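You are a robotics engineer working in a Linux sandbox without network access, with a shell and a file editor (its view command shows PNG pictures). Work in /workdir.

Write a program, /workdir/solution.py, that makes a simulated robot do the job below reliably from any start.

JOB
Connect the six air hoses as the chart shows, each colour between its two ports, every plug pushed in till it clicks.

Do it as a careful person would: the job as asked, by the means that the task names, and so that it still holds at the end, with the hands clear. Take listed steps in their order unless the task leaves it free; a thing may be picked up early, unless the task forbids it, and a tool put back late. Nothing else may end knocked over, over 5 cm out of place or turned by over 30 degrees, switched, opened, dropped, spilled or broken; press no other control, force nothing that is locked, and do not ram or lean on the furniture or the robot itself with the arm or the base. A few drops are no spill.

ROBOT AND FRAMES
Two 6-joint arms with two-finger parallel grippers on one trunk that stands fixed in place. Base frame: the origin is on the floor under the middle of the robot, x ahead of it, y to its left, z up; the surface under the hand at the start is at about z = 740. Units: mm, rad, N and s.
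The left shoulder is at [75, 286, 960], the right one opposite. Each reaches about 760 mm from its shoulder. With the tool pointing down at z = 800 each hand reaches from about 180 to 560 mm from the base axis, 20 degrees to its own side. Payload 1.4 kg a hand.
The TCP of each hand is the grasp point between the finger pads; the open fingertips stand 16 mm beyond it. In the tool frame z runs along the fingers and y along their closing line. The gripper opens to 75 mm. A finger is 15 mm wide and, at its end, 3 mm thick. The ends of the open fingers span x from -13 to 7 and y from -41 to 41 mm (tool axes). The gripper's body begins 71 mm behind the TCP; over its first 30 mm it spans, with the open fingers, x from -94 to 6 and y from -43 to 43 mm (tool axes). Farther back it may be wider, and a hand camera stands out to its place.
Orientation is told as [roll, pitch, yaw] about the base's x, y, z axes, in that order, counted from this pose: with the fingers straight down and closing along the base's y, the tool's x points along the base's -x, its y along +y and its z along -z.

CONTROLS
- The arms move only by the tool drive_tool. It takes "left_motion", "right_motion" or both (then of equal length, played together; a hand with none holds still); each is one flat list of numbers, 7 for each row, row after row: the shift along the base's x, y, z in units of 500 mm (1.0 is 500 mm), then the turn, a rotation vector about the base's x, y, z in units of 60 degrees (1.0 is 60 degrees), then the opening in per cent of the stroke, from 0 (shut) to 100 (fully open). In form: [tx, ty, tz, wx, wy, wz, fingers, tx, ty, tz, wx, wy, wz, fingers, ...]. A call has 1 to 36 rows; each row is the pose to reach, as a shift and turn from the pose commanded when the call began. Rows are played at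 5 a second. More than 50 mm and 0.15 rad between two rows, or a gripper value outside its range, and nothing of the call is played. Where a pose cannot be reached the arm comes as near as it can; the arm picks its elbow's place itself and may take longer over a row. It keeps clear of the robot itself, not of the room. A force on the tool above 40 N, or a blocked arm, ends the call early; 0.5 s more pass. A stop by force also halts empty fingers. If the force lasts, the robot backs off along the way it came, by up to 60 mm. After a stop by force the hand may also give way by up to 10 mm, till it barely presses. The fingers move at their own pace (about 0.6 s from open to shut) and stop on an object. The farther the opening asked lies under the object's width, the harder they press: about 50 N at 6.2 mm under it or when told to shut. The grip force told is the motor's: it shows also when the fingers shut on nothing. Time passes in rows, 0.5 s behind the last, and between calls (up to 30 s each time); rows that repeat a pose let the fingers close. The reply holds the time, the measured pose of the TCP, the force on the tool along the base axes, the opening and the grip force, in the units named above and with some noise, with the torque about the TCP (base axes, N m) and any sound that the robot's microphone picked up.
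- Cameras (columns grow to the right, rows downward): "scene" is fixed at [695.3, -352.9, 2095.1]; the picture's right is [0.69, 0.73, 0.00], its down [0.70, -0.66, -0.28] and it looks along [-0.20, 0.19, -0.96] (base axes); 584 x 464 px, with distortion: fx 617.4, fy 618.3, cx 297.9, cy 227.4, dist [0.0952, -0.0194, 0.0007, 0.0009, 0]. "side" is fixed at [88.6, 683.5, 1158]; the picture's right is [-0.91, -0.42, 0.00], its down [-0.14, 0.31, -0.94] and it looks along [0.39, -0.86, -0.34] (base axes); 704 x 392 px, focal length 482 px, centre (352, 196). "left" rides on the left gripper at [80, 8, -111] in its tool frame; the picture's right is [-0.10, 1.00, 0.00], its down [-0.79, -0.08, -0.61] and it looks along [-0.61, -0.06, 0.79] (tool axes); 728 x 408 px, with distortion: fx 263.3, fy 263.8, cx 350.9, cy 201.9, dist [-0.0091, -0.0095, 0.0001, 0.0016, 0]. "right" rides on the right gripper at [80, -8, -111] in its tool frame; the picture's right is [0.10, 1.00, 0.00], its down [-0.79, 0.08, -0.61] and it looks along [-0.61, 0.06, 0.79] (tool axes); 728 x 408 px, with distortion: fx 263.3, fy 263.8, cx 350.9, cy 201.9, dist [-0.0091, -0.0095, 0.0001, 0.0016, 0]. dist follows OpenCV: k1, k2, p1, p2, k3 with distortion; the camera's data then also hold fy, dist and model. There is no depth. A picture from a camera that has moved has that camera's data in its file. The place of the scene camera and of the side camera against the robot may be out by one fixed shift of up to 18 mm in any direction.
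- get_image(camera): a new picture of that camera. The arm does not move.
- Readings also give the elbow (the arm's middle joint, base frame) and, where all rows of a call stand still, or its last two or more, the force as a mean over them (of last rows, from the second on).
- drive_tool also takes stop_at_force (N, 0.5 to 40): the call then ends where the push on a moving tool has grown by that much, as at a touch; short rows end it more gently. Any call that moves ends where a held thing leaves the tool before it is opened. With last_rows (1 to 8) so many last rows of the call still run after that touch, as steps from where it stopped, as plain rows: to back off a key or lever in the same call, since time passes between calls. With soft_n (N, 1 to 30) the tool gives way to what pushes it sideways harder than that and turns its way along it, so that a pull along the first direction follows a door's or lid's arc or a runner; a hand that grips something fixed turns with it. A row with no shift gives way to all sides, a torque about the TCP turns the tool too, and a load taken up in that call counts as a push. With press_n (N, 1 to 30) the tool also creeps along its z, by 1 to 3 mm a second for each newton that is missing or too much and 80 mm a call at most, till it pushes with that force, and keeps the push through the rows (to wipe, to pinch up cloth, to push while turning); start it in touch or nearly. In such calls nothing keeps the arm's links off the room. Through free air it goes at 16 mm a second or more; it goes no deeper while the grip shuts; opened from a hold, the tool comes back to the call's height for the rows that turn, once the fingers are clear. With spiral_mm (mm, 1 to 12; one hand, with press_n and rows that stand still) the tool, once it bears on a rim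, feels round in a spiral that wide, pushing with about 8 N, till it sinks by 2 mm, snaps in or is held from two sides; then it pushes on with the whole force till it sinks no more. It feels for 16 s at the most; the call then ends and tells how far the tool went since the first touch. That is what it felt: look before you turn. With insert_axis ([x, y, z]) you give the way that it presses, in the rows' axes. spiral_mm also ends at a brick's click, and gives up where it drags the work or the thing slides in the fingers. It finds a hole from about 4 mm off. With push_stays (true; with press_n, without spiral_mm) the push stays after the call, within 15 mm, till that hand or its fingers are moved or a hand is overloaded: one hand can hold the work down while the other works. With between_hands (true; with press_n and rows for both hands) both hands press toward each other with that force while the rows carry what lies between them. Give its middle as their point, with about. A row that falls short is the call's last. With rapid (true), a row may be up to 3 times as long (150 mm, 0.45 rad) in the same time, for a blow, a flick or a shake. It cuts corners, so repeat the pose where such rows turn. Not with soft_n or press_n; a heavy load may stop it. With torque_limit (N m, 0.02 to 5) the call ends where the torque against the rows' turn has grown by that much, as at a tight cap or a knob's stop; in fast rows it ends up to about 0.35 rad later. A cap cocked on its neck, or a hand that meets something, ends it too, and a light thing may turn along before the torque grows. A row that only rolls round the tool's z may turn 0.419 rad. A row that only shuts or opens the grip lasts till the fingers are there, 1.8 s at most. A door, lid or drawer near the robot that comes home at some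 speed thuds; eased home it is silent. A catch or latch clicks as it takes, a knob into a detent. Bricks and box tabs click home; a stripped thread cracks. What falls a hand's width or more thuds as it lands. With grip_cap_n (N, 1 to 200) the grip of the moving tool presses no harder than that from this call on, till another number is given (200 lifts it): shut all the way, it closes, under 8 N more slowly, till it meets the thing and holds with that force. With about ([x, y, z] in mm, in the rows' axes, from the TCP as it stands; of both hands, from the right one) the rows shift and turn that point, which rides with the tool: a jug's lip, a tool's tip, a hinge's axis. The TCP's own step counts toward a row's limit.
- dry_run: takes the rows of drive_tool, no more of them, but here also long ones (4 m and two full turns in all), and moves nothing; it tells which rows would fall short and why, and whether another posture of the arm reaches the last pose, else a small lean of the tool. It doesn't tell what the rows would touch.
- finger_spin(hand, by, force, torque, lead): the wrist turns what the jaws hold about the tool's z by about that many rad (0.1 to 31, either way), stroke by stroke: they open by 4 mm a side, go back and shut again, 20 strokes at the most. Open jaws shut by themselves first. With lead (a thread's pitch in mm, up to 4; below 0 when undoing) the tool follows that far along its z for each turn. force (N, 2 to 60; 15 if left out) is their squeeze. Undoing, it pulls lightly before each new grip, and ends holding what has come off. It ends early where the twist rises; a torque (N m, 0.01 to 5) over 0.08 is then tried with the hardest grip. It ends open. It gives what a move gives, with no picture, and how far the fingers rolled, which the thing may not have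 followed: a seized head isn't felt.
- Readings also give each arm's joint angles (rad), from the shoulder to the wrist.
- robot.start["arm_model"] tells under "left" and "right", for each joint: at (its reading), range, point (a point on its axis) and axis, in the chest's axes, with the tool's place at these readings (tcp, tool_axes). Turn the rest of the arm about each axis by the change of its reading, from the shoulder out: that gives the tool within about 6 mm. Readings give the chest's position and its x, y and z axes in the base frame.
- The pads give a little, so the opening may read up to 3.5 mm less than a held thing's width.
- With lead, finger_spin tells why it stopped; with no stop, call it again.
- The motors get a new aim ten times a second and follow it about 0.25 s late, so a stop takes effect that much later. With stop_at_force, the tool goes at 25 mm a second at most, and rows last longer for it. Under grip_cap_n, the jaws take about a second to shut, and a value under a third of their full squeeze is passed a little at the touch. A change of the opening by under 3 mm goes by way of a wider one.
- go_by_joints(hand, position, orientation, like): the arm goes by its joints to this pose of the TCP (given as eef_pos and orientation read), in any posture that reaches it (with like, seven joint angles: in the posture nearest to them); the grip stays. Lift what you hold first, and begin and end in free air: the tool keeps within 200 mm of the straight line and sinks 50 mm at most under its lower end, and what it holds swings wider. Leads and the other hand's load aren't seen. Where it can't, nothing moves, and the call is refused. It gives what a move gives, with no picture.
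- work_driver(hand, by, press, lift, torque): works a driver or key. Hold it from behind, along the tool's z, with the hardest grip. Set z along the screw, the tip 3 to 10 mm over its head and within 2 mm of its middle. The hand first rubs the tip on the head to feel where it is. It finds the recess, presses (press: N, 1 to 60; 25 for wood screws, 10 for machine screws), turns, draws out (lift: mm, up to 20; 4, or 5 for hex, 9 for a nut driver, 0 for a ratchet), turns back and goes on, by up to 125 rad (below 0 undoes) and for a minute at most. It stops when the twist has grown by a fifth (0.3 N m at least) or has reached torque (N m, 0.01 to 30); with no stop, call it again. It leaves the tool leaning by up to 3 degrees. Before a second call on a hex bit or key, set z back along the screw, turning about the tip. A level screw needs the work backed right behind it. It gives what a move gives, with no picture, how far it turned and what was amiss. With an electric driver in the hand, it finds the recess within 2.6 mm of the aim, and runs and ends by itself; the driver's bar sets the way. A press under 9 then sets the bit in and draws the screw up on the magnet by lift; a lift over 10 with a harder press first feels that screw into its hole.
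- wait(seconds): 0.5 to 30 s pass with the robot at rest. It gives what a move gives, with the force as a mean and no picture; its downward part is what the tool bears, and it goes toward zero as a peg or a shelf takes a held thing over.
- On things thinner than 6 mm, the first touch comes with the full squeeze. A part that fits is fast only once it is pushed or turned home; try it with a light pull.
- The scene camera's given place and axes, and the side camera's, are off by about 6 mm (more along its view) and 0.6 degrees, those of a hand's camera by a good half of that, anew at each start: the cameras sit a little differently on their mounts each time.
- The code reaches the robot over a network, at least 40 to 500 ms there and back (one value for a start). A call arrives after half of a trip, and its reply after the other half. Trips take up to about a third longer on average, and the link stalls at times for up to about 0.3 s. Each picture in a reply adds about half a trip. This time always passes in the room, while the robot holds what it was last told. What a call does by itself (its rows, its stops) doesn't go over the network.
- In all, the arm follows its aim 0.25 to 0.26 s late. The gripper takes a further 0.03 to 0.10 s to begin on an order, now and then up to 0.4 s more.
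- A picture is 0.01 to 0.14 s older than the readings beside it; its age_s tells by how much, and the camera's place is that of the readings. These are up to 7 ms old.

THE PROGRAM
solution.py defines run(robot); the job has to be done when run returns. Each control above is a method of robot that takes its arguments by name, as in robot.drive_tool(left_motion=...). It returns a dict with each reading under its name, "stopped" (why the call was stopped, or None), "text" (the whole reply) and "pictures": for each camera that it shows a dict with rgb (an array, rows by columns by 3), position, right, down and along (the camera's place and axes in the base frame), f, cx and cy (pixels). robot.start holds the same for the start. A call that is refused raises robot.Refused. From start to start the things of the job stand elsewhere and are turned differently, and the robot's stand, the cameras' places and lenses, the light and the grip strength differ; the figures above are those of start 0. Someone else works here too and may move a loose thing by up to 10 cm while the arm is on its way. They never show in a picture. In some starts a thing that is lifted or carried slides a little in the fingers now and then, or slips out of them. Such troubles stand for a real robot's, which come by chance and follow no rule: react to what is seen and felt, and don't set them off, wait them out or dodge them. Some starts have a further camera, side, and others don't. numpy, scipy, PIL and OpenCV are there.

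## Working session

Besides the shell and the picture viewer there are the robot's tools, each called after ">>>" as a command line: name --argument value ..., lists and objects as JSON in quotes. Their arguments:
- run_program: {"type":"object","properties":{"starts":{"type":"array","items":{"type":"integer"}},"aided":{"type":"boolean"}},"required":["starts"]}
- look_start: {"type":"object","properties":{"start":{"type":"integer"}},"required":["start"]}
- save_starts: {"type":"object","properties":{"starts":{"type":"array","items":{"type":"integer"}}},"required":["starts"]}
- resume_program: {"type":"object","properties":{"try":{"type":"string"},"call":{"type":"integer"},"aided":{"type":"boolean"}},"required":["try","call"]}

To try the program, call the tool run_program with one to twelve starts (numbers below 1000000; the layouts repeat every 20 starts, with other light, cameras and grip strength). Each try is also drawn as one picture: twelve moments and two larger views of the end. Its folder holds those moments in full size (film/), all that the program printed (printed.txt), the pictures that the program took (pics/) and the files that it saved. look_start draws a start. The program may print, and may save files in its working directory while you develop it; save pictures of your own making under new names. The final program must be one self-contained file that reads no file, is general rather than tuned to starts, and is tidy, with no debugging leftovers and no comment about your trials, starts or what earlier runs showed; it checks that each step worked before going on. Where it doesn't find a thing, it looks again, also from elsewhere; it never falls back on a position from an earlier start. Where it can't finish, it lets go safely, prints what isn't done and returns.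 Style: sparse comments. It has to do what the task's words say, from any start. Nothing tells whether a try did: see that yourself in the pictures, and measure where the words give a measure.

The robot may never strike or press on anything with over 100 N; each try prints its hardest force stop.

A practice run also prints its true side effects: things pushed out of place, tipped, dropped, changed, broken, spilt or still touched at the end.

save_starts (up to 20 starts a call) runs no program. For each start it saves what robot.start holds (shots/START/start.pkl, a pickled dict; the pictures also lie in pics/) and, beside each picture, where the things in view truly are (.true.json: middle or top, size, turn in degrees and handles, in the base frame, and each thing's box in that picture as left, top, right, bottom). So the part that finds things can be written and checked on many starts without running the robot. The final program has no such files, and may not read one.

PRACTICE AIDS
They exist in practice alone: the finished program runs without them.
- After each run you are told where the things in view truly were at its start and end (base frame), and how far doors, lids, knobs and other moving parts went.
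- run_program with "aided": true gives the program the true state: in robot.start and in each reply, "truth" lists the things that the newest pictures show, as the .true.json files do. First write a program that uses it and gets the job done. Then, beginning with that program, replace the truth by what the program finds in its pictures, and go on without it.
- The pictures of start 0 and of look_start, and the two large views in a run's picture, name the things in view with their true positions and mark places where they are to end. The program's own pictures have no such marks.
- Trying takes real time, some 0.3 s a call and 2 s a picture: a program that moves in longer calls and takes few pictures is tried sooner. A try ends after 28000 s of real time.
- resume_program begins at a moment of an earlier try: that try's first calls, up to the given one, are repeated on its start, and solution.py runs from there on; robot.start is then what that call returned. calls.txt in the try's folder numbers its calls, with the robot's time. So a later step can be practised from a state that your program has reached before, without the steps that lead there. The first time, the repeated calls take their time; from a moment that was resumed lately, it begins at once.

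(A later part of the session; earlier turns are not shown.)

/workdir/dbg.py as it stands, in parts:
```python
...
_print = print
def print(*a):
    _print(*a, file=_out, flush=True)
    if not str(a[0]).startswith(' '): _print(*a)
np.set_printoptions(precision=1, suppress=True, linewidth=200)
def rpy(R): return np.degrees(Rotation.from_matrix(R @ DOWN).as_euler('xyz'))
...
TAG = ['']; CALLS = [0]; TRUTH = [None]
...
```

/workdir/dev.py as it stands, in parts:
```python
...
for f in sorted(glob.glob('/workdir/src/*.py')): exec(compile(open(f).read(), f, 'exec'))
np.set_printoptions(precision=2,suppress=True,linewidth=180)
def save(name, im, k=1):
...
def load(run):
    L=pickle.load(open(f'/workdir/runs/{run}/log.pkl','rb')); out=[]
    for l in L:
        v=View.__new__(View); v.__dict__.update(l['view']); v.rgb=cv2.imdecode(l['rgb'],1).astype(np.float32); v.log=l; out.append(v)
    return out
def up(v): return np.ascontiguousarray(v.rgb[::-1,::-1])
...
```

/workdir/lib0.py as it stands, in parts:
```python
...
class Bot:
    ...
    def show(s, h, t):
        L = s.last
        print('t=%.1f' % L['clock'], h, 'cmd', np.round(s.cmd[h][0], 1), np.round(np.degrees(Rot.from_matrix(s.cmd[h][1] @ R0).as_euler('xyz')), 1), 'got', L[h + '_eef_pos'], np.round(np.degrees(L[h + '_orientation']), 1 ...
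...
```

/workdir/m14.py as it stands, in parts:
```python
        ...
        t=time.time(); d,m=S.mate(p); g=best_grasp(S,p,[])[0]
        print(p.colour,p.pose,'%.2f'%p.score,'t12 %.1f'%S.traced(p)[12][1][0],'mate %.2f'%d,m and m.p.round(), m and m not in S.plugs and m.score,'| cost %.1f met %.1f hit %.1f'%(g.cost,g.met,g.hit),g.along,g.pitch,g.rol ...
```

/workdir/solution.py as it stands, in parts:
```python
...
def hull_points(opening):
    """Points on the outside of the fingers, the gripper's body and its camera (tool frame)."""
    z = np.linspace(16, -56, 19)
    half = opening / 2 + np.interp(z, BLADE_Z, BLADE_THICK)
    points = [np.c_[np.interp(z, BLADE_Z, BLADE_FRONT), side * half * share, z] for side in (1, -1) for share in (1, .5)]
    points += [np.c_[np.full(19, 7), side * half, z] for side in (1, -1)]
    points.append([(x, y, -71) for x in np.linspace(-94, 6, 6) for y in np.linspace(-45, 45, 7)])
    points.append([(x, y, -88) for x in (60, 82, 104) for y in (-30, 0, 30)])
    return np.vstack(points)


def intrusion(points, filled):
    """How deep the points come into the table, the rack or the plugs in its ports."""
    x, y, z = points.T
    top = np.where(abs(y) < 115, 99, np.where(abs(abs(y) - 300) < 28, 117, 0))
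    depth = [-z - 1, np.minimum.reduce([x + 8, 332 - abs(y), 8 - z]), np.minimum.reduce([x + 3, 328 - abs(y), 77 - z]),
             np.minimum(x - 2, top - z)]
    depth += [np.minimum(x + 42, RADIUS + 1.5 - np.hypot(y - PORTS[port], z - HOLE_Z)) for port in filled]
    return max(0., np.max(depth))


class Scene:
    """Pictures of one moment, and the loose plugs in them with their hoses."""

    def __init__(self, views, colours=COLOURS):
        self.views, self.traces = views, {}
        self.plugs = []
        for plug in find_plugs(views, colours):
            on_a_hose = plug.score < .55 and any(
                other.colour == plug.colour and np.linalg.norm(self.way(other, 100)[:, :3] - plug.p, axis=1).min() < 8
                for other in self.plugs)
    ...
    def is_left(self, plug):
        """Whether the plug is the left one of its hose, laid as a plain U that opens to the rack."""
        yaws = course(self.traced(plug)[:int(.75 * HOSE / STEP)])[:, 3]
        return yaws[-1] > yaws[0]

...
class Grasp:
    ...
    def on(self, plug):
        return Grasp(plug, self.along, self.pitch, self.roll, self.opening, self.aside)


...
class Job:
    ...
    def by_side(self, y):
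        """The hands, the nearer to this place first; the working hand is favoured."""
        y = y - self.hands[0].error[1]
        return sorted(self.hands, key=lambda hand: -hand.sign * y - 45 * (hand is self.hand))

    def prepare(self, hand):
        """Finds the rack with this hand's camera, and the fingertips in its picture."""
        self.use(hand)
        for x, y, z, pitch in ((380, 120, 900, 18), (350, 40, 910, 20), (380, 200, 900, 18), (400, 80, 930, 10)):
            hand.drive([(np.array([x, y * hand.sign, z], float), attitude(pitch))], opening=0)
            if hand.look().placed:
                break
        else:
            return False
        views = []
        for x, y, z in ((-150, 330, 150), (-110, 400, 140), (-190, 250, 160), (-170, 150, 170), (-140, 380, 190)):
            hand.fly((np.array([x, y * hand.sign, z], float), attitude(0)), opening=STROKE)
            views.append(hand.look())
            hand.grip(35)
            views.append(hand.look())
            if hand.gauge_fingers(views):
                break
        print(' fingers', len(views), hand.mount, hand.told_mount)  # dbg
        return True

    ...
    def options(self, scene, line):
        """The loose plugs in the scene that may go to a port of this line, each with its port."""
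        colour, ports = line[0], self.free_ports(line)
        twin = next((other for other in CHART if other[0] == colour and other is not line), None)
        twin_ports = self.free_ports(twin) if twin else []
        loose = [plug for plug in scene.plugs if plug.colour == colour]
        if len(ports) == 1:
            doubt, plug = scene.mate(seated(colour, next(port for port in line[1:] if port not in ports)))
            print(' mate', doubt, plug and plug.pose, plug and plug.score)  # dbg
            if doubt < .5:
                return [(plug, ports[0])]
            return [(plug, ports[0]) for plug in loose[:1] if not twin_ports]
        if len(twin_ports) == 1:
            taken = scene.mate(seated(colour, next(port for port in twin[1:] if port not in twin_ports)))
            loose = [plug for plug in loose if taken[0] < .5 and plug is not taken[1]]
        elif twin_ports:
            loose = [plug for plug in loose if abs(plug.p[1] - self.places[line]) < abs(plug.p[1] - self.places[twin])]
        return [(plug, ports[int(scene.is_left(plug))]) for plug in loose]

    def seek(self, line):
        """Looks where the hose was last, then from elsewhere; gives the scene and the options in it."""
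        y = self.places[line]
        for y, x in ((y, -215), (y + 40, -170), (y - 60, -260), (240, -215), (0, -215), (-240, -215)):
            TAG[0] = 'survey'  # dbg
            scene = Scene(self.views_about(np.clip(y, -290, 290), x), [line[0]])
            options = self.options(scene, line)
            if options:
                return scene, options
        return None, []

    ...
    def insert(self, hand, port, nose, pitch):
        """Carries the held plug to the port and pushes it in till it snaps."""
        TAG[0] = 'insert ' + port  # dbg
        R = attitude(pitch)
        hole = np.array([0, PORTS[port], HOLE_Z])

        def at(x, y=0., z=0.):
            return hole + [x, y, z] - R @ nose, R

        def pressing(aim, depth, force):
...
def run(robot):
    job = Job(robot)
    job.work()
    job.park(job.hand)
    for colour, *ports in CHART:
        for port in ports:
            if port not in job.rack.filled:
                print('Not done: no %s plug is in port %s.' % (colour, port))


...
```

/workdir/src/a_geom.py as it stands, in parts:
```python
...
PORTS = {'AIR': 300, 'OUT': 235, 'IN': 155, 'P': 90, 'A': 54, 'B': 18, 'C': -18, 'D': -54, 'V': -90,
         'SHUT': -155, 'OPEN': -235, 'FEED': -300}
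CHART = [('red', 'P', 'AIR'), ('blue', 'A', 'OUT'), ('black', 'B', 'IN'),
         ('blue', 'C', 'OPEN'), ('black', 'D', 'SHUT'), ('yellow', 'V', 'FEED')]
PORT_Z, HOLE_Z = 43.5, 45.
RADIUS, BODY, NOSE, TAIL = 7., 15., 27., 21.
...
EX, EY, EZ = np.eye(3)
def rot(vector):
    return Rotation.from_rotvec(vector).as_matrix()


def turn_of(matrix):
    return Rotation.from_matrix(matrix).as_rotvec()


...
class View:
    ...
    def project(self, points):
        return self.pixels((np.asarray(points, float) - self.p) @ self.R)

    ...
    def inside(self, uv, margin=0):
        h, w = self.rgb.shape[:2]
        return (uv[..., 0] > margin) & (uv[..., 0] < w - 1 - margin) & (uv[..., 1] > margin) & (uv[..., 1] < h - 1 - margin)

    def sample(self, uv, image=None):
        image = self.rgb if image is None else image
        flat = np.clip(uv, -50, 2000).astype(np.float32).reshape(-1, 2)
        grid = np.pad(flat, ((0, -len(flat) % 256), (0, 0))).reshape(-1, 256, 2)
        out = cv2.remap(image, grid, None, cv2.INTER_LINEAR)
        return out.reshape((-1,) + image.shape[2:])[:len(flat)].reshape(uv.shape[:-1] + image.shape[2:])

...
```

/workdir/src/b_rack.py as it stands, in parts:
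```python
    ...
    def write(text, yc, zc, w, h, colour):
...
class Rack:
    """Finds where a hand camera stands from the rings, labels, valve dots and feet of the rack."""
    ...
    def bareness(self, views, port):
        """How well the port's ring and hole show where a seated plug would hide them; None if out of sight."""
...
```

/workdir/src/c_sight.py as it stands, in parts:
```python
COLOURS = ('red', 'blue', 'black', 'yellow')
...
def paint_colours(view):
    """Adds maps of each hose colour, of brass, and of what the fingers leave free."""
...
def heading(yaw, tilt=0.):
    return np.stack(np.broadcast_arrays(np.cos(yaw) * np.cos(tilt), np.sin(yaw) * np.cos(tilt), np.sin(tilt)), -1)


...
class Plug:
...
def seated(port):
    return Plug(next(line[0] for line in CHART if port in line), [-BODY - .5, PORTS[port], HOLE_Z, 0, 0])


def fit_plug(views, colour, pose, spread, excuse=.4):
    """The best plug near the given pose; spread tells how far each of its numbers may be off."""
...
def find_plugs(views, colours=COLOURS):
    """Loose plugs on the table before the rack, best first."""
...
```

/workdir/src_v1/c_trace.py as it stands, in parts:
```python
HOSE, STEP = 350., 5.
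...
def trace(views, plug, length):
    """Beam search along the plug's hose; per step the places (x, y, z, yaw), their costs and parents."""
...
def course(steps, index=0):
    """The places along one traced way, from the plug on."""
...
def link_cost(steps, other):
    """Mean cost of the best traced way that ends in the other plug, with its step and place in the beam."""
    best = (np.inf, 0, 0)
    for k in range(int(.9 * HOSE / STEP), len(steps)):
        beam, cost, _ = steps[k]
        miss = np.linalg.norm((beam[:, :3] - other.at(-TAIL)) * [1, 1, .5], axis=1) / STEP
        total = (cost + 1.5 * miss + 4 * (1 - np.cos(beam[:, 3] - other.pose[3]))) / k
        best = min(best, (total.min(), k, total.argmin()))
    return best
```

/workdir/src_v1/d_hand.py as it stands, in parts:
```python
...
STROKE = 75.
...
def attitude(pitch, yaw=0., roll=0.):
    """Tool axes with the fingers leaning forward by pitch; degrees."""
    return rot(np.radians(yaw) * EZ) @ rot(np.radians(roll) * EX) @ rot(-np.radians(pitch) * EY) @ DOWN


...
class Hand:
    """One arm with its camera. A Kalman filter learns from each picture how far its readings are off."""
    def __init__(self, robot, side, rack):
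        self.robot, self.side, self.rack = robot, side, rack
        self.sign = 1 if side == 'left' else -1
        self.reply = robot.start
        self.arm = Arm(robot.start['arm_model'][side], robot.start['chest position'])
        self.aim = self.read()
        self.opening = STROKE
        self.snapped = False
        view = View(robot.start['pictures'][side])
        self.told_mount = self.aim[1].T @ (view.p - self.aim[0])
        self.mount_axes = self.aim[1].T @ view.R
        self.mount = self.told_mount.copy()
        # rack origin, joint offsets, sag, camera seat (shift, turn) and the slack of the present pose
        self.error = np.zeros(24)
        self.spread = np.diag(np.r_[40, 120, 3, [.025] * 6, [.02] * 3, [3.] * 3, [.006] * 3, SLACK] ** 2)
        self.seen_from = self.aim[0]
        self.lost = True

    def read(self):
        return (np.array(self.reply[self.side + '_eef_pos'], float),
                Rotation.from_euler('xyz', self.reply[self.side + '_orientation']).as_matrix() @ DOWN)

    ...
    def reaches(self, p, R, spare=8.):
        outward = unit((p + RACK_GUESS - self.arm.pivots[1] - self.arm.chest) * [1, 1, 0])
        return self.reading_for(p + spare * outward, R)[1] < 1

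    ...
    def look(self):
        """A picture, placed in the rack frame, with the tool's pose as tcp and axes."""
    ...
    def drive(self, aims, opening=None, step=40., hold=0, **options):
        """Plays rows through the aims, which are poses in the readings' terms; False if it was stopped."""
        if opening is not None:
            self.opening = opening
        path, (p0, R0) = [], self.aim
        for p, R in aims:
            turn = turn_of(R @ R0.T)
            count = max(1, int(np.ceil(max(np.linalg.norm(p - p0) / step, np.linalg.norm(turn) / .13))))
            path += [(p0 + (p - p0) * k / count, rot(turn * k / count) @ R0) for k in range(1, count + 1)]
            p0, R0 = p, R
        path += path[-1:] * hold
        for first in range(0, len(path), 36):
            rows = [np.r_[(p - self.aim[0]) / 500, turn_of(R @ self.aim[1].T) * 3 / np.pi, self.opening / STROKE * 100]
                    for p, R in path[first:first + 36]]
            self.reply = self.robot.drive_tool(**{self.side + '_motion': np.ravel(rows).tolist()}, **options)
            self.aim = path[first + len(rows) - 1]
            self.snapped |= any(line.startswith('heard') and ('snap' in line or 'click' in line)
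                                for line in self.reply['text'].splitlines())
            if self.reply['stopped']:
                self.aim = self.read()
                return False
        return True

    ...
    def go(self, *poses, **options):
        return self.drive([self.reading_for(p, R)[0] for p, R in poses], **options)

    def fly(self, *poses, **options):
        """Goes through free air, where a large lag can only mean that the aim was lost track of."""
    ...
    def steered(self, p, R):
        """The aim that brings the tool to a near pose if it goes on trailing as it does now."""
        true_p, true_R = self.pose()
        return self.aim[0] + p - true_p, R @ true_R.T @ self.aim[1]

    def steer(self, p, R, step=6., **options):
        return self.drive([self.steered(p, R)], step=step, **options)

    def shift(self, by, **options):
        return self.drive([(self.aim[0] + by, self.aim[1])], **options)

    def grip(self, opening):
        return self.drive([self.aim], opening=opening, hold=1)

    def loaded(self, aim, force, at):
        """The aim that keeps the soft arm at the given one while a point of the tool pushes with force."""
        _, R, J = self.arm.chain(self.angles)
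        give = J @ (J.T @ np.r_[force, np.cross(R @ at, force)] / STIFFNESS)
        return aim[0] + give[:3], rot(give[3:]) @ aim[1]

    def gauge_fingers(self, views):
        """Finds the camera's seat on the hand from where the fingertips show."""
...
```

```bash
cd /workdir && cat > src/e_plan.py <<'E'


PITCH, RISE = 28., 15.7
CORNER = np.array([6., 0, 15.5])
BLADE_Z, BLADE_FRONT, BLADE_THICK = [-56, -48, -15, 16], [-94, -58, -32, -9], [25, 23, 8.5, 3]


def mesh(*axes):
    return np.stack(np.meshgrid(*axes, indexing='ij'), -1)


def blade_points(opening):
    """Points in the tool frame that fill the open fingers and the gap between them."""
    points = []
    for z in (14.5, 10, 5, 0, -6, -12, -18, -25, -32, -39):
        for x in np.arange(6, np.interp(z, BLADE_Z, BLADE_FRONT) - 1, -5):
            points += [(x, side * y, z) for side in (1, -1)
                       for y in np.arange(opening / 2 + np.interp(z, BLADE_Z, BLADE_THICK) - .5, 1, -2.5)]
    return np.array(points)


def hull_points(opening):
    """Points on the outside of the fingers, the gripper's body and its camera (tool frame)."""
    z = np.linspace(16, -56, 19)
    half = opening / 2 + np.interp(z, BLADE_Z, BLADE_THICK)
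    points = [np.c_[np.interp(z, BLADE_Z, BLADE_FRONT), side * half * share, z] for side in (1, -1) for share in (1, .5)]
    points += [np.c_[np.full(19, 7), side * half, z] for side in (1, -1)]
    points += [mesh(np.linspace(-94, 6, 6), np.linspace(-45, 45, 7), [-71]), mesh([60, 82, 104], [-30, 0, 30], [-88])]
    return np.vstack([part.reshape(-1, 3) for part in points])


BLADES = {opening: blade_points(opening) for opening in (18, 21, 24)}
HULLS = {opening: hull_points(opening) for opening in (0, 18, 21, 24)}


def intrusion(points, filled):
    """How deep the points come into the table, the rack or the plugs in its ports."""
    x, y, z = np.moveaxis(points, -1, 0)
    top = np.where(abs(y) < 115, 99, np.where(abs(abs(y) - 300) < 25, 120, 0))
    depth = [-z - 1, np.minimum.reduce([x + 8, 332 - abs(y), 8 - z]), np.minimum.reduce([x + 3, 328 - abs(y), 77 - z]),
             np.minimum(x - 6, top - z)]
    depth += [np.minimum(x + 42, RADIUS + 1.5 - np.hypot(y - PORTS[port], z - HOLE_Z)) for port in filled]
    return np.maximum(np.max(depth, (0, -1)), 0)


class Scene:
    """Pictures of one moment, and the loose plugs in them with their hoses."""

    def __init__(self, views, filled, colours=COLOURS):
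        self.views, self.filled, self.traces, self.ways = views, set(filled), {}, {}
        self.seated = {port: seated(port) for port in filled}
        self.plugs = []
        for plug in find_plugs(views, colours):
            on_a_hose = plug.score < .55 and any(
                other.colour == plug.colour and np.linalg.norm(self.way(other)[:20, :3] - plug.p, axis=1).min() < 8
                for other in self.plugs)
            if plug.score > .42 and not on_a_hose and self.is_loose(plug) and self.traced(plug)[12][1][0] < 9:
                self.plugs.append(plug)

    def is_loose(self, plug):
        return all(np.linalg.norm(plug.p - other.p) > 13 for other in self.seated.values())

    def traced(self, plug):
        if plug not in self.traces:
            self.traces[plug] = trace(self.views, plug, 1.1 * HOSE)
        return self.traces[plug]

    def way(self, plug):
        """Places (x, y, z, yaw) along the plug's hose, from the plug on."""
        if plug not in self.ways:
            self.ways[plug] = course(self.traced(plug)[:int(.95 * HOSE / STEP)])
        return self.ways[plug]

    def is_left(self, plug):
        """Whether the plug is the left one of its hose, laid as a plain U that opens to the rack."""
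        yaws = self.way(plug)[:int(.8 * HOSE / STEP), 3]
        return yaws[-1] > yaws[0]

    def link(self, plug, other):
        return link_cost(self.traced(plug), other)[0] + max(0, .55 - other.score)

    def mate(self, port, before):
        """The loose end of the hose in this port and how doubtful it is; plugs that lie as before are less likely."""
        plug = self.seated[port]
        steps = self.traced(plug)
        loose = [other for other in self.plugs if other.colour == plug.colour]
        ends = loose + [other for other in self.seated.values() if other.colour == plug.colour and other is not plug]
        doubts = np.array([self.link(plug, other) for other in loose] + [np.inf])
        if len(ends) == 3 and loose:
            rest = np.array([min(self.link(*(end for end in ends if end is not other)), .8) for other in loose])
            doubts[:-1] += rest - rest.min()
        doubts[:-1] += [.12 * any(np.linalg.norm(other.p - old.p) < 3.5 for old in before) for other in loose]
        if doubts.min() > .4:
            end = course(steps[:int(HOSE / STEP) + 1])[-1]
            guess = np.r_[end[:2] + TAIL * heading(end[3])[:2], max(end[2], RADIUS), end[3], 0]
            loose.append(fit_plug(self.views, plug.colour, guess, [9, 9, 4, .3, .15]))
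            if self.is_loose(loose[-1]) and all(np.linalg.norm(loose[-1].p - other.p) > 8 for other in loose[:-1]):
                doubts[-1] = self.link(plug, loose[-1]) + .1
        if np.isinf(doubts.min()):
            return np.inf, None
        other = loose[doubts.argmin()]
        if other not in self.plugs:
            _, step, index = link_cost(steps, other)
            self.ways[other] = course(steps[:step + 1], index)[::-1] + [0, 0, 0, np.pi]
        return doubts.min(), other

    def clutter(self, points, plug, length=150.):
        """For each point, how surely a hose or plug is there, apart from this plug and a length of its hose."""
        shape, points = points.shape[:-1], points.reshape(-1, 3)
        own = np.vstack([plug.at(np.array([NOSE, BODY])), self.way(plug)[:int(length / STEP), :3]])
        seen, least = np.zeros((len(COLOURS), len(points))), np.ones((len(COLOURS), len(points)))
        for view in self.views:
            scale = view.K[0, 0] / max((plug.p - view.p) @ view.R[:, 2], 100)
            line = np.round(np.clip(view.project(own), -1e4, 1e4)).astype(np.int32)
            mask = np.zeros(view.free.shape, np.uint8)
            cv2.polylines(mask, [line], False, 1, int(scale * 7 + 2))
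            cv2.polylines(mask, [line[1:3]], False, 1, int(scale * 15 + 2))
            uv = view.project(points)
            sight = view.sample(uv, view.free) * view.inside(uv)
            clear = sight * (1 - view.sample(uv, mask.astype(np.float32)))
            ground_x = view.p[0] + (points[:, 0] - view.p[0]) * view.p[2] / np.maximum(view.p[2] - points[:, 2], 1)
            for k, colour in enumerate(COLOURS):
                value = view.sample(uv, view.maps[colour])
                valid = clear if colour in (plug.colour, 'black') else sight
                least[k] = np.minimum(least[k], np.maximum(value, 1 - valid))
                seen[k] = np.maximum(seen[k], value * valid * ((ground_x < -9) | (colour == 'red')))
        return np.clip(np.minimum(seen, least).max(0) * 2 - .6, 0, 1).reshape(shape)

    def entries(self, plug, part, port):
        """Places beside a part where shut fingers can come down, as level offsets, and their costs."""
        along, aside = np.arange(-57, 49, 3.), np.arange(-45, 46, 3.)
        frame = rot(part.pose[3] * EZ)
        column = mesh(along, aside, np.arange(RADIUS + 7, 58 - min(part.p[2], 30), 4))
        cover = self.clutter(part.p + column @ frame.T, plug).max(2)
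        cover = .6 * cv2.blur(cover, (5, 7)) + .4 * cv2.blur(cover, (7, 9))
        offsets = mesh(along + 3, aside, [0])[4:-4:2, 3:-3:2].reshape(-1, 3)
        costs = 22 * cover[4:-4:2, 3:-3:2].ravel() + np.linalg.norm(offsets, axis=1) / 14 + offsets[:, 0].clip(0) / 40
        offsets = offsets @ frame.T
        return offsets, costs + (offsets[:, 1] * np.sign(part.p[1] - PORTS[port])).clip(0) / 40

    def rated(self, plug, port, grasps):
        """The grasps with the best entry and the cost of each, cheapest first."""
        points = [grasp.p + BLADES[grasp.opening] @ grasp.R.T for grasp in grasps]
        cells, index = np.unique(np.round(np.vstack(points) / 1.5), axis=0, return_inverse=True)
        met = np.split(self.clutter(cells * 1.5, plug)[index.ravel()], np.cumsum([len(p) for p in points]))
        entries = {part: self.entries(plug, part, port) for part in {grasp.part for grasp in grasps}}
        for grasp, hits, places in zip(grasps, met, points):
            firmness = np.interp(places[:, 2] - grasp.part.p[2], [8, 20], [1, .03]) + .12 * (places[:, 0] > -50)
            grasp.met = (hits * firmness).sum()
            grasp.hit = intrusion(grasp.p + HULLS[grasp.opening] @ grasp.R.T, self.filled)
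            offsets, costs = entries[grasp.part]
            best = np.argsort(costs)[:30]
            hulls = grasp.p + RISE * EZ + offsets[best, None] + HULLS[0] @ grasp.R.T
            costs = costs[best] + 4 * intrusion(hulls, self.filled)
            grasp.entry = offsets[best[costs.argmin()]]
            grasp.way_in = costs.min()  # dbg
            grasp.cost += grasp.met + 4 * grasp.hit + costs.min()
        return sorted(grasps, key=lambda grasp: grasp.cost)

    def plug_grasps(self, plug, port):
        """Grasps with which the plug can be pushed home."""
        return self.rated(plug, port, [
            Grasp(plug, along, pitch, roll, opening, aside, .3 * (along < -10) + .6 * (pitch > PITCH) + abs(roll) / 12 + extra)
            for along in (-10, -13) for pitch in (PITCH, 34) for roll in (0, -14, 14)
            for opening, aside, extra in ((24, 0, 0), (18, 0, .4), (21, 3, .8), (21, -3, .8))])

    def holds(self, plug, port):
        """Grasps on the plug or on its hose with which it can be laid elsewhere."""
        way = self.way(plug)
        parts = [(plug, along, max(0, .5 - plug.score) * 30) for along in (-10, -2)]
        for k in range(4, min(24, len(way) - 2), 2):
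            chord = way[k - 2] - way[k + 2]
            part = Plug(plug.colour, [*way[k, :3], np.arctan2(chord[1], chord[0]), 0], 0.)
            parts.append((part, -7, 1 + k / 6 + 4 * abs(np.sin(chord[3]))))
        return self.rated(plug, port, [Grasp(part, along, pitch, 0, 21, 0, cost + (pitch > 12) * .5, turned)
                                       for part, along, cost in parts for pitch in (12, PITCH) for turned in (False, True)])

    def spots(self, plug, port):
        """Poses for laying the plug down in the clear before its port, best first."""
        corner = np.array([-250, PORTS[port] - 200.])
        cover = self.clutter(mesh(corner[0] + np.arange(62) * 4, corner[1] + np.arange(101) * 4, np.arange(3, 56, 4)), plug, 250)
        cover = np.maximum(cover[..., :5].max(2), .5 * cover.max(2))
        spots = mesh(np.arange(-170, -74, 12), PORTS[port] + np.arange(-132, 133, 12), [RADIUS],
                     np.radians(np.arange(-120, 121, 20)), [0]).reshape(-1, 5)
        room = mesh(np.arange(-48, 33, 4), np.arange(-18, 19, 4), [0]).reshape(-1, 3)
        places = spots[:, None, :2] + (room @ rot(-spots[:, 3:4] * EZ))[..., :2]
        covered = ndimage.map_coordinates(cover, np.moveaxis((places - corner) / 4, 2, 0), order=1).mean(1)
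        costs = (40 * covered + 2.5 * abs(spots[:, 3]) + np.hypot(spots[:, 0] + 105, (spots[:, 1] - PORTS[port]) / 2) / 40
                 + np.linalg.norm(spots[:, :2] - plug.p[:2], axis=1) / 80)
        return spots[np.argsort(costs)]


class Grasp:
    """The tool's pose on a plug or a piece of hose: where along it the fingertips come, and how the tool leans."""

    def __init__(self, part, along, pitch, roll, opening, aside, cost, turned=False):
        self.along, self.pitch, self.roll, self.opening, self.aside = along, pitch, roll, opening, aside
        self.cost, self.turned, self.entry = cost, turned, np.zeros(3)
        self.put_on(part)

    def put_on(self, part):
        self.part = part
        frame = rot(part.pose[3] * EZ) @ rot(-part.pose[4] * EY) @ rot(np.pi * self.turned * EZ)
        self.R = frame @ attitude(self.pitch, 0, self.roll)
        corner = part.p + frame @ rot(np.radians(self.roll) * EX) @ [self.along, self.aside, -6.2]
        lowest = corner[2] - abs(self.R[2, 1]) * (self.opening / 2 + 1.5)
        self.p = corner - self.R @ CORNER - self.R[:, 2] * max(0, .3 - lowest)

    def laying(self, plug, spot):
        """The tool's pose that brings the plug, held so, to the spot."""
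        turn = rot((spot[3] - plug.pose[3]) * EZ)
        place = spot[:2] + (turn @ (self.part.p - plug.p))[:2]
        part = Plug(plug.colour, [*place, RADIUS + 1.5, self.part.pose[3] + spot[3] - plug.pose[3], 0])
        laid = Grasp(part, self.along, self.pitch, 0, self.opening, 0, 0, self.turned)
        return laid.p, laid.R
E
cat > src/f_job.py <<'E'


HELD, NOSE_BIAS = 12.4, np.array([.6, 0, -1.1])
ORDER = (0, 1, 2, 5, 3, 4)


def twin_of(line):
    return next((other for other in CHART if other[0] == line[0] and other != line), None)


class Job:
    def __init__(self, robot):
        self.rack = Rack()
        self.hands = [Hand(robot, side, self.rack) for side in ('left', 'right')]
        self.hand = None
        self.places = {line: (PORTS[line[1]] + PORTS[line[2]]) / 2 for line in CHART}
        self.troubles = {line: 0 for line in CHART}
        self.moves = {line: 0 for line in CHART}
        self.before = {colour: [] for colour in COLOURS}
        self.missed = []

    def park(self, hand):
        p, R = hand.read()
        aims = [(p + [-30, 0, 890 - p[2]], R)] if p[2] < 880 else []
        hand.drive(aims + [(np.array([330, 350. * hand.sign, 1000]), attitude(0))], step=48)

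    def use(self, hand):
        if self.hand not in (None, hand):
            self.park(self.hand)
        self.hand = hand
        return hand

    def by_side(self, y):
        """The hands, the nearer to this place first; the working hand is favoured."""
        y = y - self.hands[0].error[1]
        return sorted(self.hands, key=lambda hand: -hand.sign * y - 45 * (hand is self.hand))

    def prepare(self, hand):
        """Finds the rack with this hand's camera, and the fingertips in its picture."""
        self.use(hand)
        for x, y, z, pitch in ((380, 120, 900, 18), (350, 40, 910, 20), (380, 200, 900, 18), (400, 80, 930, 10)):
            hand.drive([(np.array([x, y * hand.sign, z], float), attitude(pitch))], opening=0)
            if hand.look().placed:
                break
        else:
            return False
        views = []
        for x, y, z in ((-150, 330, 150), (-110, 400, 140), (-190, 250, 160), (-170, 150, 170), (-140, 380, 190)):
            hand.fly((np.array([x, y * hand.sign, z], float), attitude(0)), opening=STROKE)
            views.append(hand.look())
            hand.grip(35)
            views.append(hand.look())
            if hand.gauge_fingers(views):
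                break
        print(' fingers', len(views), hand.mount, hand.told_mount)  # dbg
        return True

    def survey(self, y, x=-180.):
        """Pictures from four sides of a place; ports that they show bare count as free again."""
        TAG[0] = 'survey'  # dbg
        y = np.clip(y, -290, 290)
        hand = self.use(self.by_side(y)[0])
        side = 1 if hand.pose()[0][1] > y else -1
        views = []
        for ahead, aside, z in ((50, 85, 160), (-48, 60, 175), (-48, -85, 175), (50, -60, 160)):
            hand.fly((np.array([x + ahead, y + aside * side, z]), attitude(0)), opening=0, step=48)
            views.append(hand.look())
        for line in CHART:
            for port in self.rack.filled & set(line[1:]):
                if (self.rack.bareness(views, port) or 0) > .43:
                    print('R bare', port)  # dbg
                    self.rack.filled.remove(port)
                    self.places[line] = PORTS[port]
        return [view for view in views if view.placed] or views

    def inspect(self):
        """Looks at all ports; after a pop that left none bare, the plug that stands out most is done again."""
        filled, popped = set(self.rack.filled), any(hand.popped for hand in self.hands)
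        views = [view for y in (190, -190) for view in self.survey(y)]
        if popped and filled and filled == self.rack.filled:
            fits = {port: fit_plug([view for view in views if abs(view.p[1] - PORTS[port]) < 230], seated(port).colour,
                                   seated(port).pose, [4, .7, .7, .04, .03]) for port in filled}
            port = min(fits, key=lambda port: fits[port].p[0])
            print(' depths', {port: fit.p[0].round(1) for port, fit in fits.items()})  # dbg
            if fits[port].p[0] < -19:
                print('R stands out', port)  # dbg
                self.rack.filled.remove(port)
        for hand in self.hands:
            hand.popped = False

    def locate_hoses(self, views):
        plugs = [plug for plug in find_plugs(views) if plug.score > .45]
        for colour in COLOURS:
            ys = sorted((plug.p[1] for plug in plugs if plug.colour == colour), reverse=True)
            lines = [line for line in CHART if line[0] == colour]
            if len(ys) >= 2 * len(lines) - 1:
                self.places[lines[-1]], self.places[lines[0]] = np.mean(ys[-2:]), np.mean(ys[:2])
        print(' places', list(self.places.values()))  # dbg

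    def ports(self, line, filled):
        return sorted((port for port in line[1:] if (port in self.rack.filled) == filled), key=PORTS.get) if line else []

    def options(self, scene, line):
        """The loose plugs in the scene that may go to a port of this line, each with its port."""
        free, twin = self.ports(line, False), twin_of(line)
        loose, twin_free = [plug for plug in scene.plugs if plug.colour == line[0]], self.ports(twin, False)
        print(' loose', [np.r_[plug.pose, plug.score] for plug in loose])  # dbg
        if len(free) == 1:
            doubt, plug = scene.mate(self.ports(line, True)[0], self.before[line[0]] if twin_free else [])
            print(' mate', doubt, plug and plug.pose, plug and plug.score)  # dbg
            if doubt < (.6 if twin_free else .8):
                return [(plug, free[0])]
            return [(plug, free[0]) for plug in loose[:1] if not twin_free]
        if len(twin_free) == 1:
            doubt, taken = scene.mate(self.ports(twin, True)[0], [])
            loose = [plug for plug in loose if doubt < .6 and plug is not taken]
        elif twin_free:
            loose = [plug for plug in loose
                     if abs(plug.p[1] - self.places[line]) < abs(plug.p[1] - self.places[twin]) + 30]
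        return [(plug, free[int(scene.is_left(plug))]) for plug in loose if free]

    def seek(self, line):
        """Looks where the hose was last, then from elsewhere; gives the scene and the options in it."""
        y = self.places[line]
        for y, x in ((y, -180), (y + 45, -160), (y - 45, -200), (240, -180), (0, -180), (-240, -180)):
            scene = Scene(self.survey(y, x), self.rack.filled, [line[0]])
            options = self.options(scene, line)
            if options:
                return scene, options
        return None, []

    def hand_for(self, grasp, port):
        """A hand that reaches the grasp and, if one is named, the port."""
        for hand in self.by_side((grasp.p[1] + 2 * PORTS[port]) / 3 if port else grasp.p[1]):
            if hand.reaches(grasp.p, grasp.R) and (
                    not port or hand.reaches(np.array([-24., PORTS[port], 55]), attitude(grasp.pitch), spare=14)):
                return hand

    def cheapest(self, grasps, port, extra):
        """The best of the grasps that a hand reaches, as cost, grasp and hand."""
        costs = [grasp.cost + extra + 6 * sum(np.linalg.norm(grasp.p - place) < 12 for place in self.missed) for grasp in grasps]
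        for k in np.argsort(costs)[:30]:
            hand = self.hand_for(grasps[k], port)
            if hand:
                g = grasps[k]; print(' plan', port, hand.side, 'part', g.part.pose, 'score %.2f cost %.1f met %.1f hit %.1f in %.1f' % (g.part.score, costs[k], g.met, g.hit, g.way_in), g.along, g.pitch, g.roll, g.opening, g.aside, g.turned, 'entry', g.entry)  # dbg
                return costs[k], grasps[k], hand
        return np.inf, None, None

    def aim_again(self, hand, grasp, spread):
        """Looks, and moves the grasp to where its plug now shows; False if it doesn't show."""
        view, part = hand.look(), grasp.part
        if not part.score:
            return True
        plug = fit_plug([view], part.colour, part.pose, [spread, spread, .8, .04 * spread, .03], .8)
        print(' refit', plug.pose, '%.2f' % plug.score)  # dbg
        if plug.score > .42:
            grasp.put_on(plug)
        return plug.score > .3

    def pick(self, hand, grasp):
        """Comes down shut, slides over the part so that hanging hoses go aside, opens and grips."""
        TAG[0] = 'pick'  # dbg
        above = grasp.p + grasp.entry
        hand.fly((above + [-10, 0, 100], grasp.R), (above + 57 * EZ, grasp.R), opening=0)
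        if not self.aim_again(hand, grasp, 2):
            return False
        if not hand.steer(grasp.p + grasp.entry + RISE * EZ, grasp.R, step=12):
            return False
        if grasp.entry.any() and not hand.steer(grasp.p + RISE * EZ, grasp.R):
            return False
        hand.grip(grasp.opening)
        self.aim_again(hand, grasp, 2.5 if grasp.entry.any() else 1.2)
        if np.linalg.norm((hand.pose()[0] - grasp.p)[:2]) > 2.5:
            hand.steer(grasp.p + RISE * EZ, grasp.R)
        if not hand.steer(grasp.p, grasp.R):
            return False
        short = hand.pose()[0] - grasp.p
        print(' short', short)  # dbg
        if short[2] > 1:
            hand.shift(-min(short[2], 3) * EZ)
        hand.grip(0 if grasp.part.score else 2)
        hand.look()  # dbg
        print(' width', hand.width)  # dbg
        return abs(hand.width - HELD) < 1 if grasp.part.score else 3.2 < hand.width < 8

    def lifted(self, hand, grasp):
        """The way out from under other hoses and up."""
        p, R = hand.pose()
        back = -grasp.part.axis * (18 if grasp.part.score else 40)
        back[0], back[2] = min(back[0], -75 - p[0], 0), 4
        return [(p + back, R), (np.r_[(p + back)[:2], 85], R)]

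    def insert(self, hand, grasp, port):
        """Carries the held plug to the port and pushes it in till it snaps."""
        TAG[0] = 'insert ' + port  # dbg
        p, R = hand.pose()
        nose = R.T @ (grasp.part.at(NOSE) - p) * [1, 0, 1] + NOSE_BIAS
        print(' nose', nose)  # dbg
        R, hole = attitude(grasp.pitch), np.array([0, PORTS[port], HOLE_Z])

        def at(x, y=0., z=0.):
            return hole + [x, y, z] - R @ nose, R

        def nose_at():
            p, axes = hand.pose()
            return p + axes @ nose - hole

        def pressing(aim, depth, force):
            return hand.loaded((aim[0] + depth * EX, aim[1]), force * EX, nose)

        if not hand.go(*self.lifted(hand, grasp), at(-35, 0, 28), at(-24), at(-15), step=25):
            return False
        hand.snapped = False
        for y, z in ((0, 0), (0, 2.2), (0, -2.2), (2.2, 0), (-2.2, 0)):
            hand.look()
            if abs(hand.width - HELD) > 1.2 or np.linalg.norm(nose_at()[1:]) > 12:
                return False
            hand.steer(*at(-8, y, z), step=4)
            hand.steer(*at(-3, y, z), step=3)
            hand.look()
            print(' nose at', nose_at())  # dbg
            if np.linalg.norm(nose_at()[1:] - [y, z]) > 4:
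                return False
            aim = hand.steered(*at(0, y, z))
            hand.drive([pressing(aim, 2, 1), pressing(aim, 8, 10)], step=4)
            entered = nose_at()[0] > 6
            print(' entered', nose_at())  # dbg
            for force in (23, 28, 33) * int(entered):
                if hand.snapped or nose_at()[0] > 22 or not hand.drive([pressing(aim, 12, force)], step=5):
                    break
                print(' pushed', nose_at(), force, hand.snapped)  # dbg
            if hand.snapped:
                hand.drive([pressing(aim, 12, 0)], step=15)
                return True
            hand.go(at(0, y, z), at(-20, y, z), at(-14), step=12)
            if entered:
                break
        return False

    def lay_down(self, hand, scene, plug, grasp, port):
        """Lays the plug, held by the grasp, at a clear spot before its port."""
        TAG[0] = 'lay'  # dbg
        way = self.lifted(hand, grasp)
        p, R = way[0][0] * [1, 1, 0] + 22 * EZ, way[0][1]
        for spot in scene.spots(plug, port)[:600:3]:
            pose = grasp.laying(plug, spot)
            turn = turn_of(pose[1] @ R.T)[2]
            if abs(turn) < 2.4 and not intrusion(pose[0] + HULLS[24] @ pose[1].T, self.rack.filled) and hand.reaches(*pose):
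                p, R = pose
                print(' spot', spot)  # dbg
                break
        hand.go(*way, (np.r_[p[:2], 85], R), (p + 12 * EZ, R), step=25)
        hand.steer(p, R)

    def let_go(self, hand):
        hand.grip(23)
        p, R = hand.pose()
        hand.go((p - 45 * R[:, 2], R), (np.r_[min(p[0] - 40, -90), p[1], 140], R), step=30)

    def plan(self, scene, options, line):
        """The cheapest next step: whether it connects or only lays the plug elsewhere, and its means."""
        crowded = len(self.ports(twin_of(line), False)) == 2 and abs(self.places[line] - self.places[twin_of(line)]) < 220
        plans = []
        for plug, port in options:
            bias = abs(plug.p[1] - PORTS[port]) / 60 - 4 * plug.score - 4 * (crowded and port == line[2])
            cost, grasp, hand = self.cheapest(scene.plug_grasps(plug, port), port, max(0, .45 - plug.score) * 60)
            plans.append((cost + bias, cost, True, plug, port, grasp, hand))
        if min(plan[1] for plan in plans) > 7:
            for plug, port in options:
                cost, grasp, hand = self.cheapest(scene.holds(plug, port), None, 6 + 3 * self.moves[line])
                plans.append((cost + min(plan[0] - plan[1] for plan in plans if plan[2]), cost, False, plug, port, grasp, hand))
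        return min(plans, key=lambda plan: plan[0] if plan[5] else np.inf)[1:]

    def advance(self, line):
        """Tries to connect one more plug of the line's hose, or to lay it clear for that."""
        scene, options = self.seek(line)
        if not options:
            return False
        cost, connect, plug, port, grasp, hand = self.plan(scene, options, line)
        if not hand or cost > 6 and not self.ports(line, True) and not self.troubles[line]:
            print('R later', line, 'cost %.1f' % cost)  # dbg
            return False
        self.before[line[0]] = scene.plugs
        place, on_plug = grasp.p, grasp.part is plug
        held = self.pick(self.use(hand), grasp)
        if held and connect and self.insert(hand, grasp, port):
            self.rack.filled.add(port)
            self.places[line] = (3 * PORTS[port] + sum(PORTS[name] for name in line[1:])) / 5
        else:
            self.missed.append(place)
            if held and hand.width > 3.2:
                self.lay_down(hand, scene, grasp.part if on_plug else plug, grasp, port)
                self.places[line] = (hand.pose()[0][1] + self.places[line]) / 2
                self.moves[line] += not connect
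        self.let_go(hand)
        print('R', port, hand.side[0], 'cost %.1f' % cost, 'connect' if connect else 'move', '' if held else 'MISSED', 'in' if port in self.rack.filled else 'FAILED' if connect else '', 't=%.0f' % hand.reply['clock'], 'POP' * hand.popped)  # dbg
        return port in self.rack.filled

    def work(self):
        for hand in self.hands[::-1]:
            self.park(hand)
        views = []
        for hand in self.hands[::-1]:
            if not self.prepare(hand):
                return
            views += self.survey(170 * hand.sign)
        self.locate_hoses(views)
        inspected = False
        for _ in range(60):
            lines = [CHART[k] for k in ORDER if self.ports(CHART[k], False) and self.troubles[CHART[k]] < 9]
            if not lines and inspected:
                break
            inspected = not lines or any(hand.popped for hand in self.hands)
            if inspected:
                self.inspect()
                continue
            line = min(lines, key=lambda line: self.troubles[line] - 4.5 * len(self.ports(line, True)))
            self.troubles[line] += not self.advance(line)


def run(robot):
    job = Job(robot)
    job.work()
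    job.park(job.hand)
    for colour, *ports in CHART:
        for port in ports:
            if port not in job.rack.filled:
                print('Not done: no %s plug is in port %s.' % (colour, port))
E
python - <<'E'
s=open('/workdir/src/d_hand.py').read()
s=s.replace("        self.snapped = False\n","        self.snapped = self.popped = False\n")
s=s.replace("""            self.snapped |= any(line.startswith('heard') and ('snap' in line or 'click' in line)
                                for line in self.reply['text'].splitlines())
""","""            heard = ' '.join(line for line in self.reply['text'].splitlines() if line.startswith('heard'))
            self.snapped |= 'snap' in heard or 'click' in heard
            self.popped |= 'pop' in heard
""")
open('/workdir/src/d_hand.py','w').write(s)
s=open('/workdir/dbg.py').read()
s=s.replace("""    if not str(a[0]).startswith(' '): _print(*a)""","""    if not str(a[0]).startswith((' ', 'R')): _print(*a)""")
s=s.replace("np.set_printoptions(precision=1,","np.set_printoptions(precision=2,")
open('/workdir/dbg.py','w').write(s)
E
grep -h -o "heard[^']*" runs/006*/debug.txt | sed 's/[0-9.]\+/N/g' | sort | uniq -c
cat > m21.py <<'E'
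from dev import *
# offline planning on logged survey pairs
for run,i,line,port in (('006_start14',31,CHART[1],'A'),('006_start14',53,CHART[2],'IN'),('006_start14',83,CHART[3],'C'),('006_start0',37,CHART[2],'IN'),('006_start0',79,CHART[3],'OPEN'),('006_start0',93,CHART[4],'SHUT'),('006_start5',77,CHART[4],'SHUT'),('006_start1',51,CHART[5],'V'),('006_start4',17,CHART[0],'P')):
    V=load(run); vs=[paint_colours(v) for v in V[i:i+2]]; t=time.time()
    sc=Scene(vs,vs[0].log['filled'],[line[0]]); t1=time.time()-t
    other=[p for p in line[1:] if p!=port][0]
    d,plug=sc.mate(other,[]); t2=time.time()-t
    print(run,i,[np.r_[p.pose,p.score] for p in sc.plugs]); print('  mate %.2f'%d,plug and plug.pose,plug and plug.score, [('%.2f'%link_cost(sc.traced(sc.seated[other]),p)[0],link_cost(sc.traced(sc.seated[other]),p)[1]*5) for p in sc.plugs])
    if plug is None: continue
    for G in (sc.plug_grasps(plug,port),sc.holds(plug,port)):
        g=G[0]; print('   part', g.part.pose, 'cost %.1f met %.1f hit %.1f in %.1f' % (g.cost, g.met, g.hit, g.way_in), g.along, g.pitch, g.roll, g.opening, g.aside, g.turned, 'entry', g.entry)
    t3=time.time()-t
    sp=sc.spots(plug,port); print('   spot',sp[0],g.laying(plug,sp[0])[0],'times %.1f %.1f %.1f %.1f'%(t1,t2,t3,time.time()-t))
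E
python m21.py
```

```text
      5 heard: pop
     63 heard: snap
006_start14 31 [array([-93.87, -84.93,   7.  ,   0.13,   0.  ,   0.76]), array([-100.46, -118.43,    8.35,   -0.54,    0.08,    0.67])]
  mate 0.55 [-84.51 105.09   7.     5.59   0.  ] 0.35356382581785784 [('1.02', 385), ('1.08', 385)]
   part [-84.51 105.09   7.     5.59   0.  ] cost 18.0 met 15.1 hit 0.0 in 2.2 -13 28.0 0 18 0 False entry [15.42 18.39  0.  ]
   part [-186.07  190.2     7.     -0.52    0.  ] cost 5.7 met 0.4 hit 0.0 in 0.0 -7 12 0 21 0 True entry [0. 0. 0.]
   spot [-146.   90.    7.    0.    0.] [-274.23   90.73   18.71] times 0.7 1.0 1.2 1.3
006_start14 53 [array([-36.92,  87.52,   7.  ,   0.13,   0.  ,   0.71]), array([-115.18, -146.01,    7.11,    0.54,   -0.12,    0.65]), array([ -64.54, -211.65,    7.  ,    0.45,    0.  ,    0.61])]
  mate 0.19 [-36.92  87.52   7.     0.13   0.  ] 0.7141969941929625 [('0.19', 350), ('1.21', 385), ('1.39', 385)]
   part [-36.92  87.52   7.     0.13   0.  ] cost 21.3 met 18.9 hit 0.0 in 2.1 -13 28.0 0 24 0 False entry [ -9.66 -19.36   0.  ]
   part [-126.67   73.4     7.      0.2     0.  ] cost 3.9 met 0.0 hit 0.0 in 0.0 -7 12 0 21 0 True entry [0. 0. 0.]
   spot [-86. 167.   7.   0.   0.] [-172.46  164.52   18.71] times 0.9 1.2 1.4 1.4
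006_start14 83 [array([-83.78, 107.6 ,   7.  ,  -0.6 ,   0.  ,   0.68]), array([ -84.84, -100.18,    7.  ,    0.72,    0.  ,    0.57])]
  mate 0.17 [ -84.84 -100.18    7.      0.72    0.  ] 0.5656914332674946 [('1.01', 385), ('0.17', 350)]
   part [ -84.84 -100.18    7.      0.72    0.  ] cost 3.0 met 2.1 hit 0.0 in 0.5 -13 28.0 0 24 0 False entry [-3.94  4.53  0.  ]
   part [ -84.84 -100.18    7.      0.72    0.  ] cost 3.5 met 2.5 hit 0.0 in 0.5 -10 28.0 0 21 0 False entry [-3.94  4.53  0.  ]
   spot [-98. -66.   7.   0.   0.] [-109.98  -66.     18.8 ] times 0.6 0.9 1.1 1.2
006_start0 37 [array([-155.8 , -131.26,    7.  ,    0.12,    0.  ,    0.74]), array([-147.5 , -185.37,    7.  ,    0.22,    0.  ,    0.71])]
  mate 0.75 [-25.12   7.62  25.37  -0.49  -0.36] 0.21380269402681396 [('1.11', 385), ('1.25', 385)]
   part [-25.12   7.62  25.37  -0.49  -0.36] cost 10.7 met 0.0 hit 1.8 in 0.7 -13 34 14 21 -3 False entry [-8.12 -2.48  0.  ]
   part [-60.68  19.25  32.4   -0.1    0.  ] cost 2.2 met 0.0 hit 0.0 in -0.0 -7 12 0 21 0 False entry [0. 0. 0.]
   spot [-122.   83.    7.    0.    0.] [-162.89   74.91   18.71] times 0.7 1.0 1.2 1.3
006_start0 79 [array([-129.08,  151.64,    7.  ,    0.5 ,    0.  ,    0.74]), array([-98.9 ,   6.6 ,  38.96,   0.  ,   0.12,   0.62]), array([-166.57,   11.89,   18.33,   -3.16,   -0.01,    0.43])]
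  mate 0.63 [-205.17  114.39    7.      0.42    0.  ] 0.19308437168983894 [('0.36', 385), ('0.65', 315), ('0.69', 385)]
   part [-205.17  114.39    7.      0.42    0.  ] cost 0.0 met 0.0 hit 0.0 in 0.0 -10 28.0 0 24 0 False entry [0. 0. 0.]
   part [-241.88   98.73    7.      0.45    0.  ] cost 3.0 met 0.2 hit 0.0 in -0.0 -7 12 0 21 0 False entry [0. 0. 0.]
   spot [-134. -295.    7.    0.    0.] [-178.26 -294.43   18.71] times 0.9 1.2 1.4 1.5
006_start0 93 [array([ -47.4 , -220.05,    7.  ,   -0.53,    0.  ,    0.53])]
  mate 0.27 [ -47.4  -220.05    7.     -0.53    0.  ] 0.5326838657119813 [('0.25', 355)]
   part [ -47.4  -220.05    7.     -0.53    0.  ] cost 3.9 met 0.4 hit 0.4 in 0.0 -10 28.0 -14 21 3 False entry [0. 0. 0.]
   part [-118.16 -182.4     7.     -0.25    0.  ] cost 5.7 met 1.1 hit 0.0 in 1.0 -7 12 0 21 0 True entry [-11.62   3.     0.  ]
   spot [ -86. -167.    7.    0.    0.] [-161.89 -169.24   18.71] times 0.3 0.5 0.8 0.8
006_start5 77 [array([-108.13, -198.43,    7.  ,   -0.85,    0.  ,    0.65])]
  mate 0.27 [-108.13 -198.43    7.     -0.85    0.  ] 0.6473774925245037 [('0.27', 350)]
   part [-108.13 -198.43    7.     -0.85    0.  ] cost 8.1 met 6.3 hit 0.0 in 1.0 -10 28.0 0 21 3 False entry [-12.99  -3.36   0.  ]
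   part [-184.31 -105.51    7.     -1.03    0.  ] cost 5.5 met 0.4 hit 0.0 in 0.2 -7 12 0 21 0 True entry [0. 0. 0.]
   spot [-146. -287.    7.    0.    0.] [-261.82 -284.14   18.71] times 0.3 0.8 1.1 1.1
006_start1 51 [array([ -47.69, -301.61,   44.56,    2.85,    0.16,    0.45])]
  mate 0.50 [ -47.69 -301.61   44.56    2.85    0.16] 0.44560304350403934 [('0.40', 345)]
   part [ -47.69 -301.61   44.56    2.85    0.16] cost 114.8 met 0.0 hit 28.1 in 0.6 -10 28.0 -14 21 3 False entry [-1.74 -5.74  0.  ]
   part [ -36.06 -323.58   44.91   -0.99    0.  ] cost 4.9 met 0.0 hit 0.0 in 0.0 -7 28.0 0 21 0 True entry [0. 0. 0.]
   spot [ -86.   -150.      7.      0.35    0.  ] [-116.92 -136.34   18.8 ] times 0.3 0.6 0.8 0.8
006_start4 17 [array([-29.17, 247.6 ,   7.  ,   0.08,   0.  ,   0.73])]
  mate 0.22 [-29.17 247.6    7.     0.08   0.  ] 0.7252063885197274 [('0.22', 345)]
   part [-29.17 247.6    7.     0.08   0.  ] cost 1.1 met 0.1 hit 0.0 in -0.0 -10 34 0 18 0 False entry [0. 0. 0.]
   part [-119.91  242.48    7.     -0.06    0.  ] cost 3.4 met 0.0 hit 0.0 in 0.0 -7 12 0 21 0 True entry [0. 0. 0.]
   spot [-146.  114.    7.    0.    0.] [-232.54  115.48   18.71] times 0.3 0.5 0.7 0.8
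```

```bash
cd /workdir && python - <<'E'
s=open('src/c_trace.py').read()
s=s.replace("""(1 - np.cos(beam[:, 3] - other.pose[3]))) / k
""","""(1 - np.cos(beam[:, 3] - other.pose[3]))) / k + ((k * STEP - HOSE) / 70) ** 2
""")
open('src/c_trace.py','w').write(s)
E
cat src/*.py dbg.py > solution.py && python -m pyflakes solution.py 2>/dev/null; python -c "import ast;ast.parse(open('solution.py').read())"; grep -n "refine_plug" solution.py
```

```text
(no output)
```

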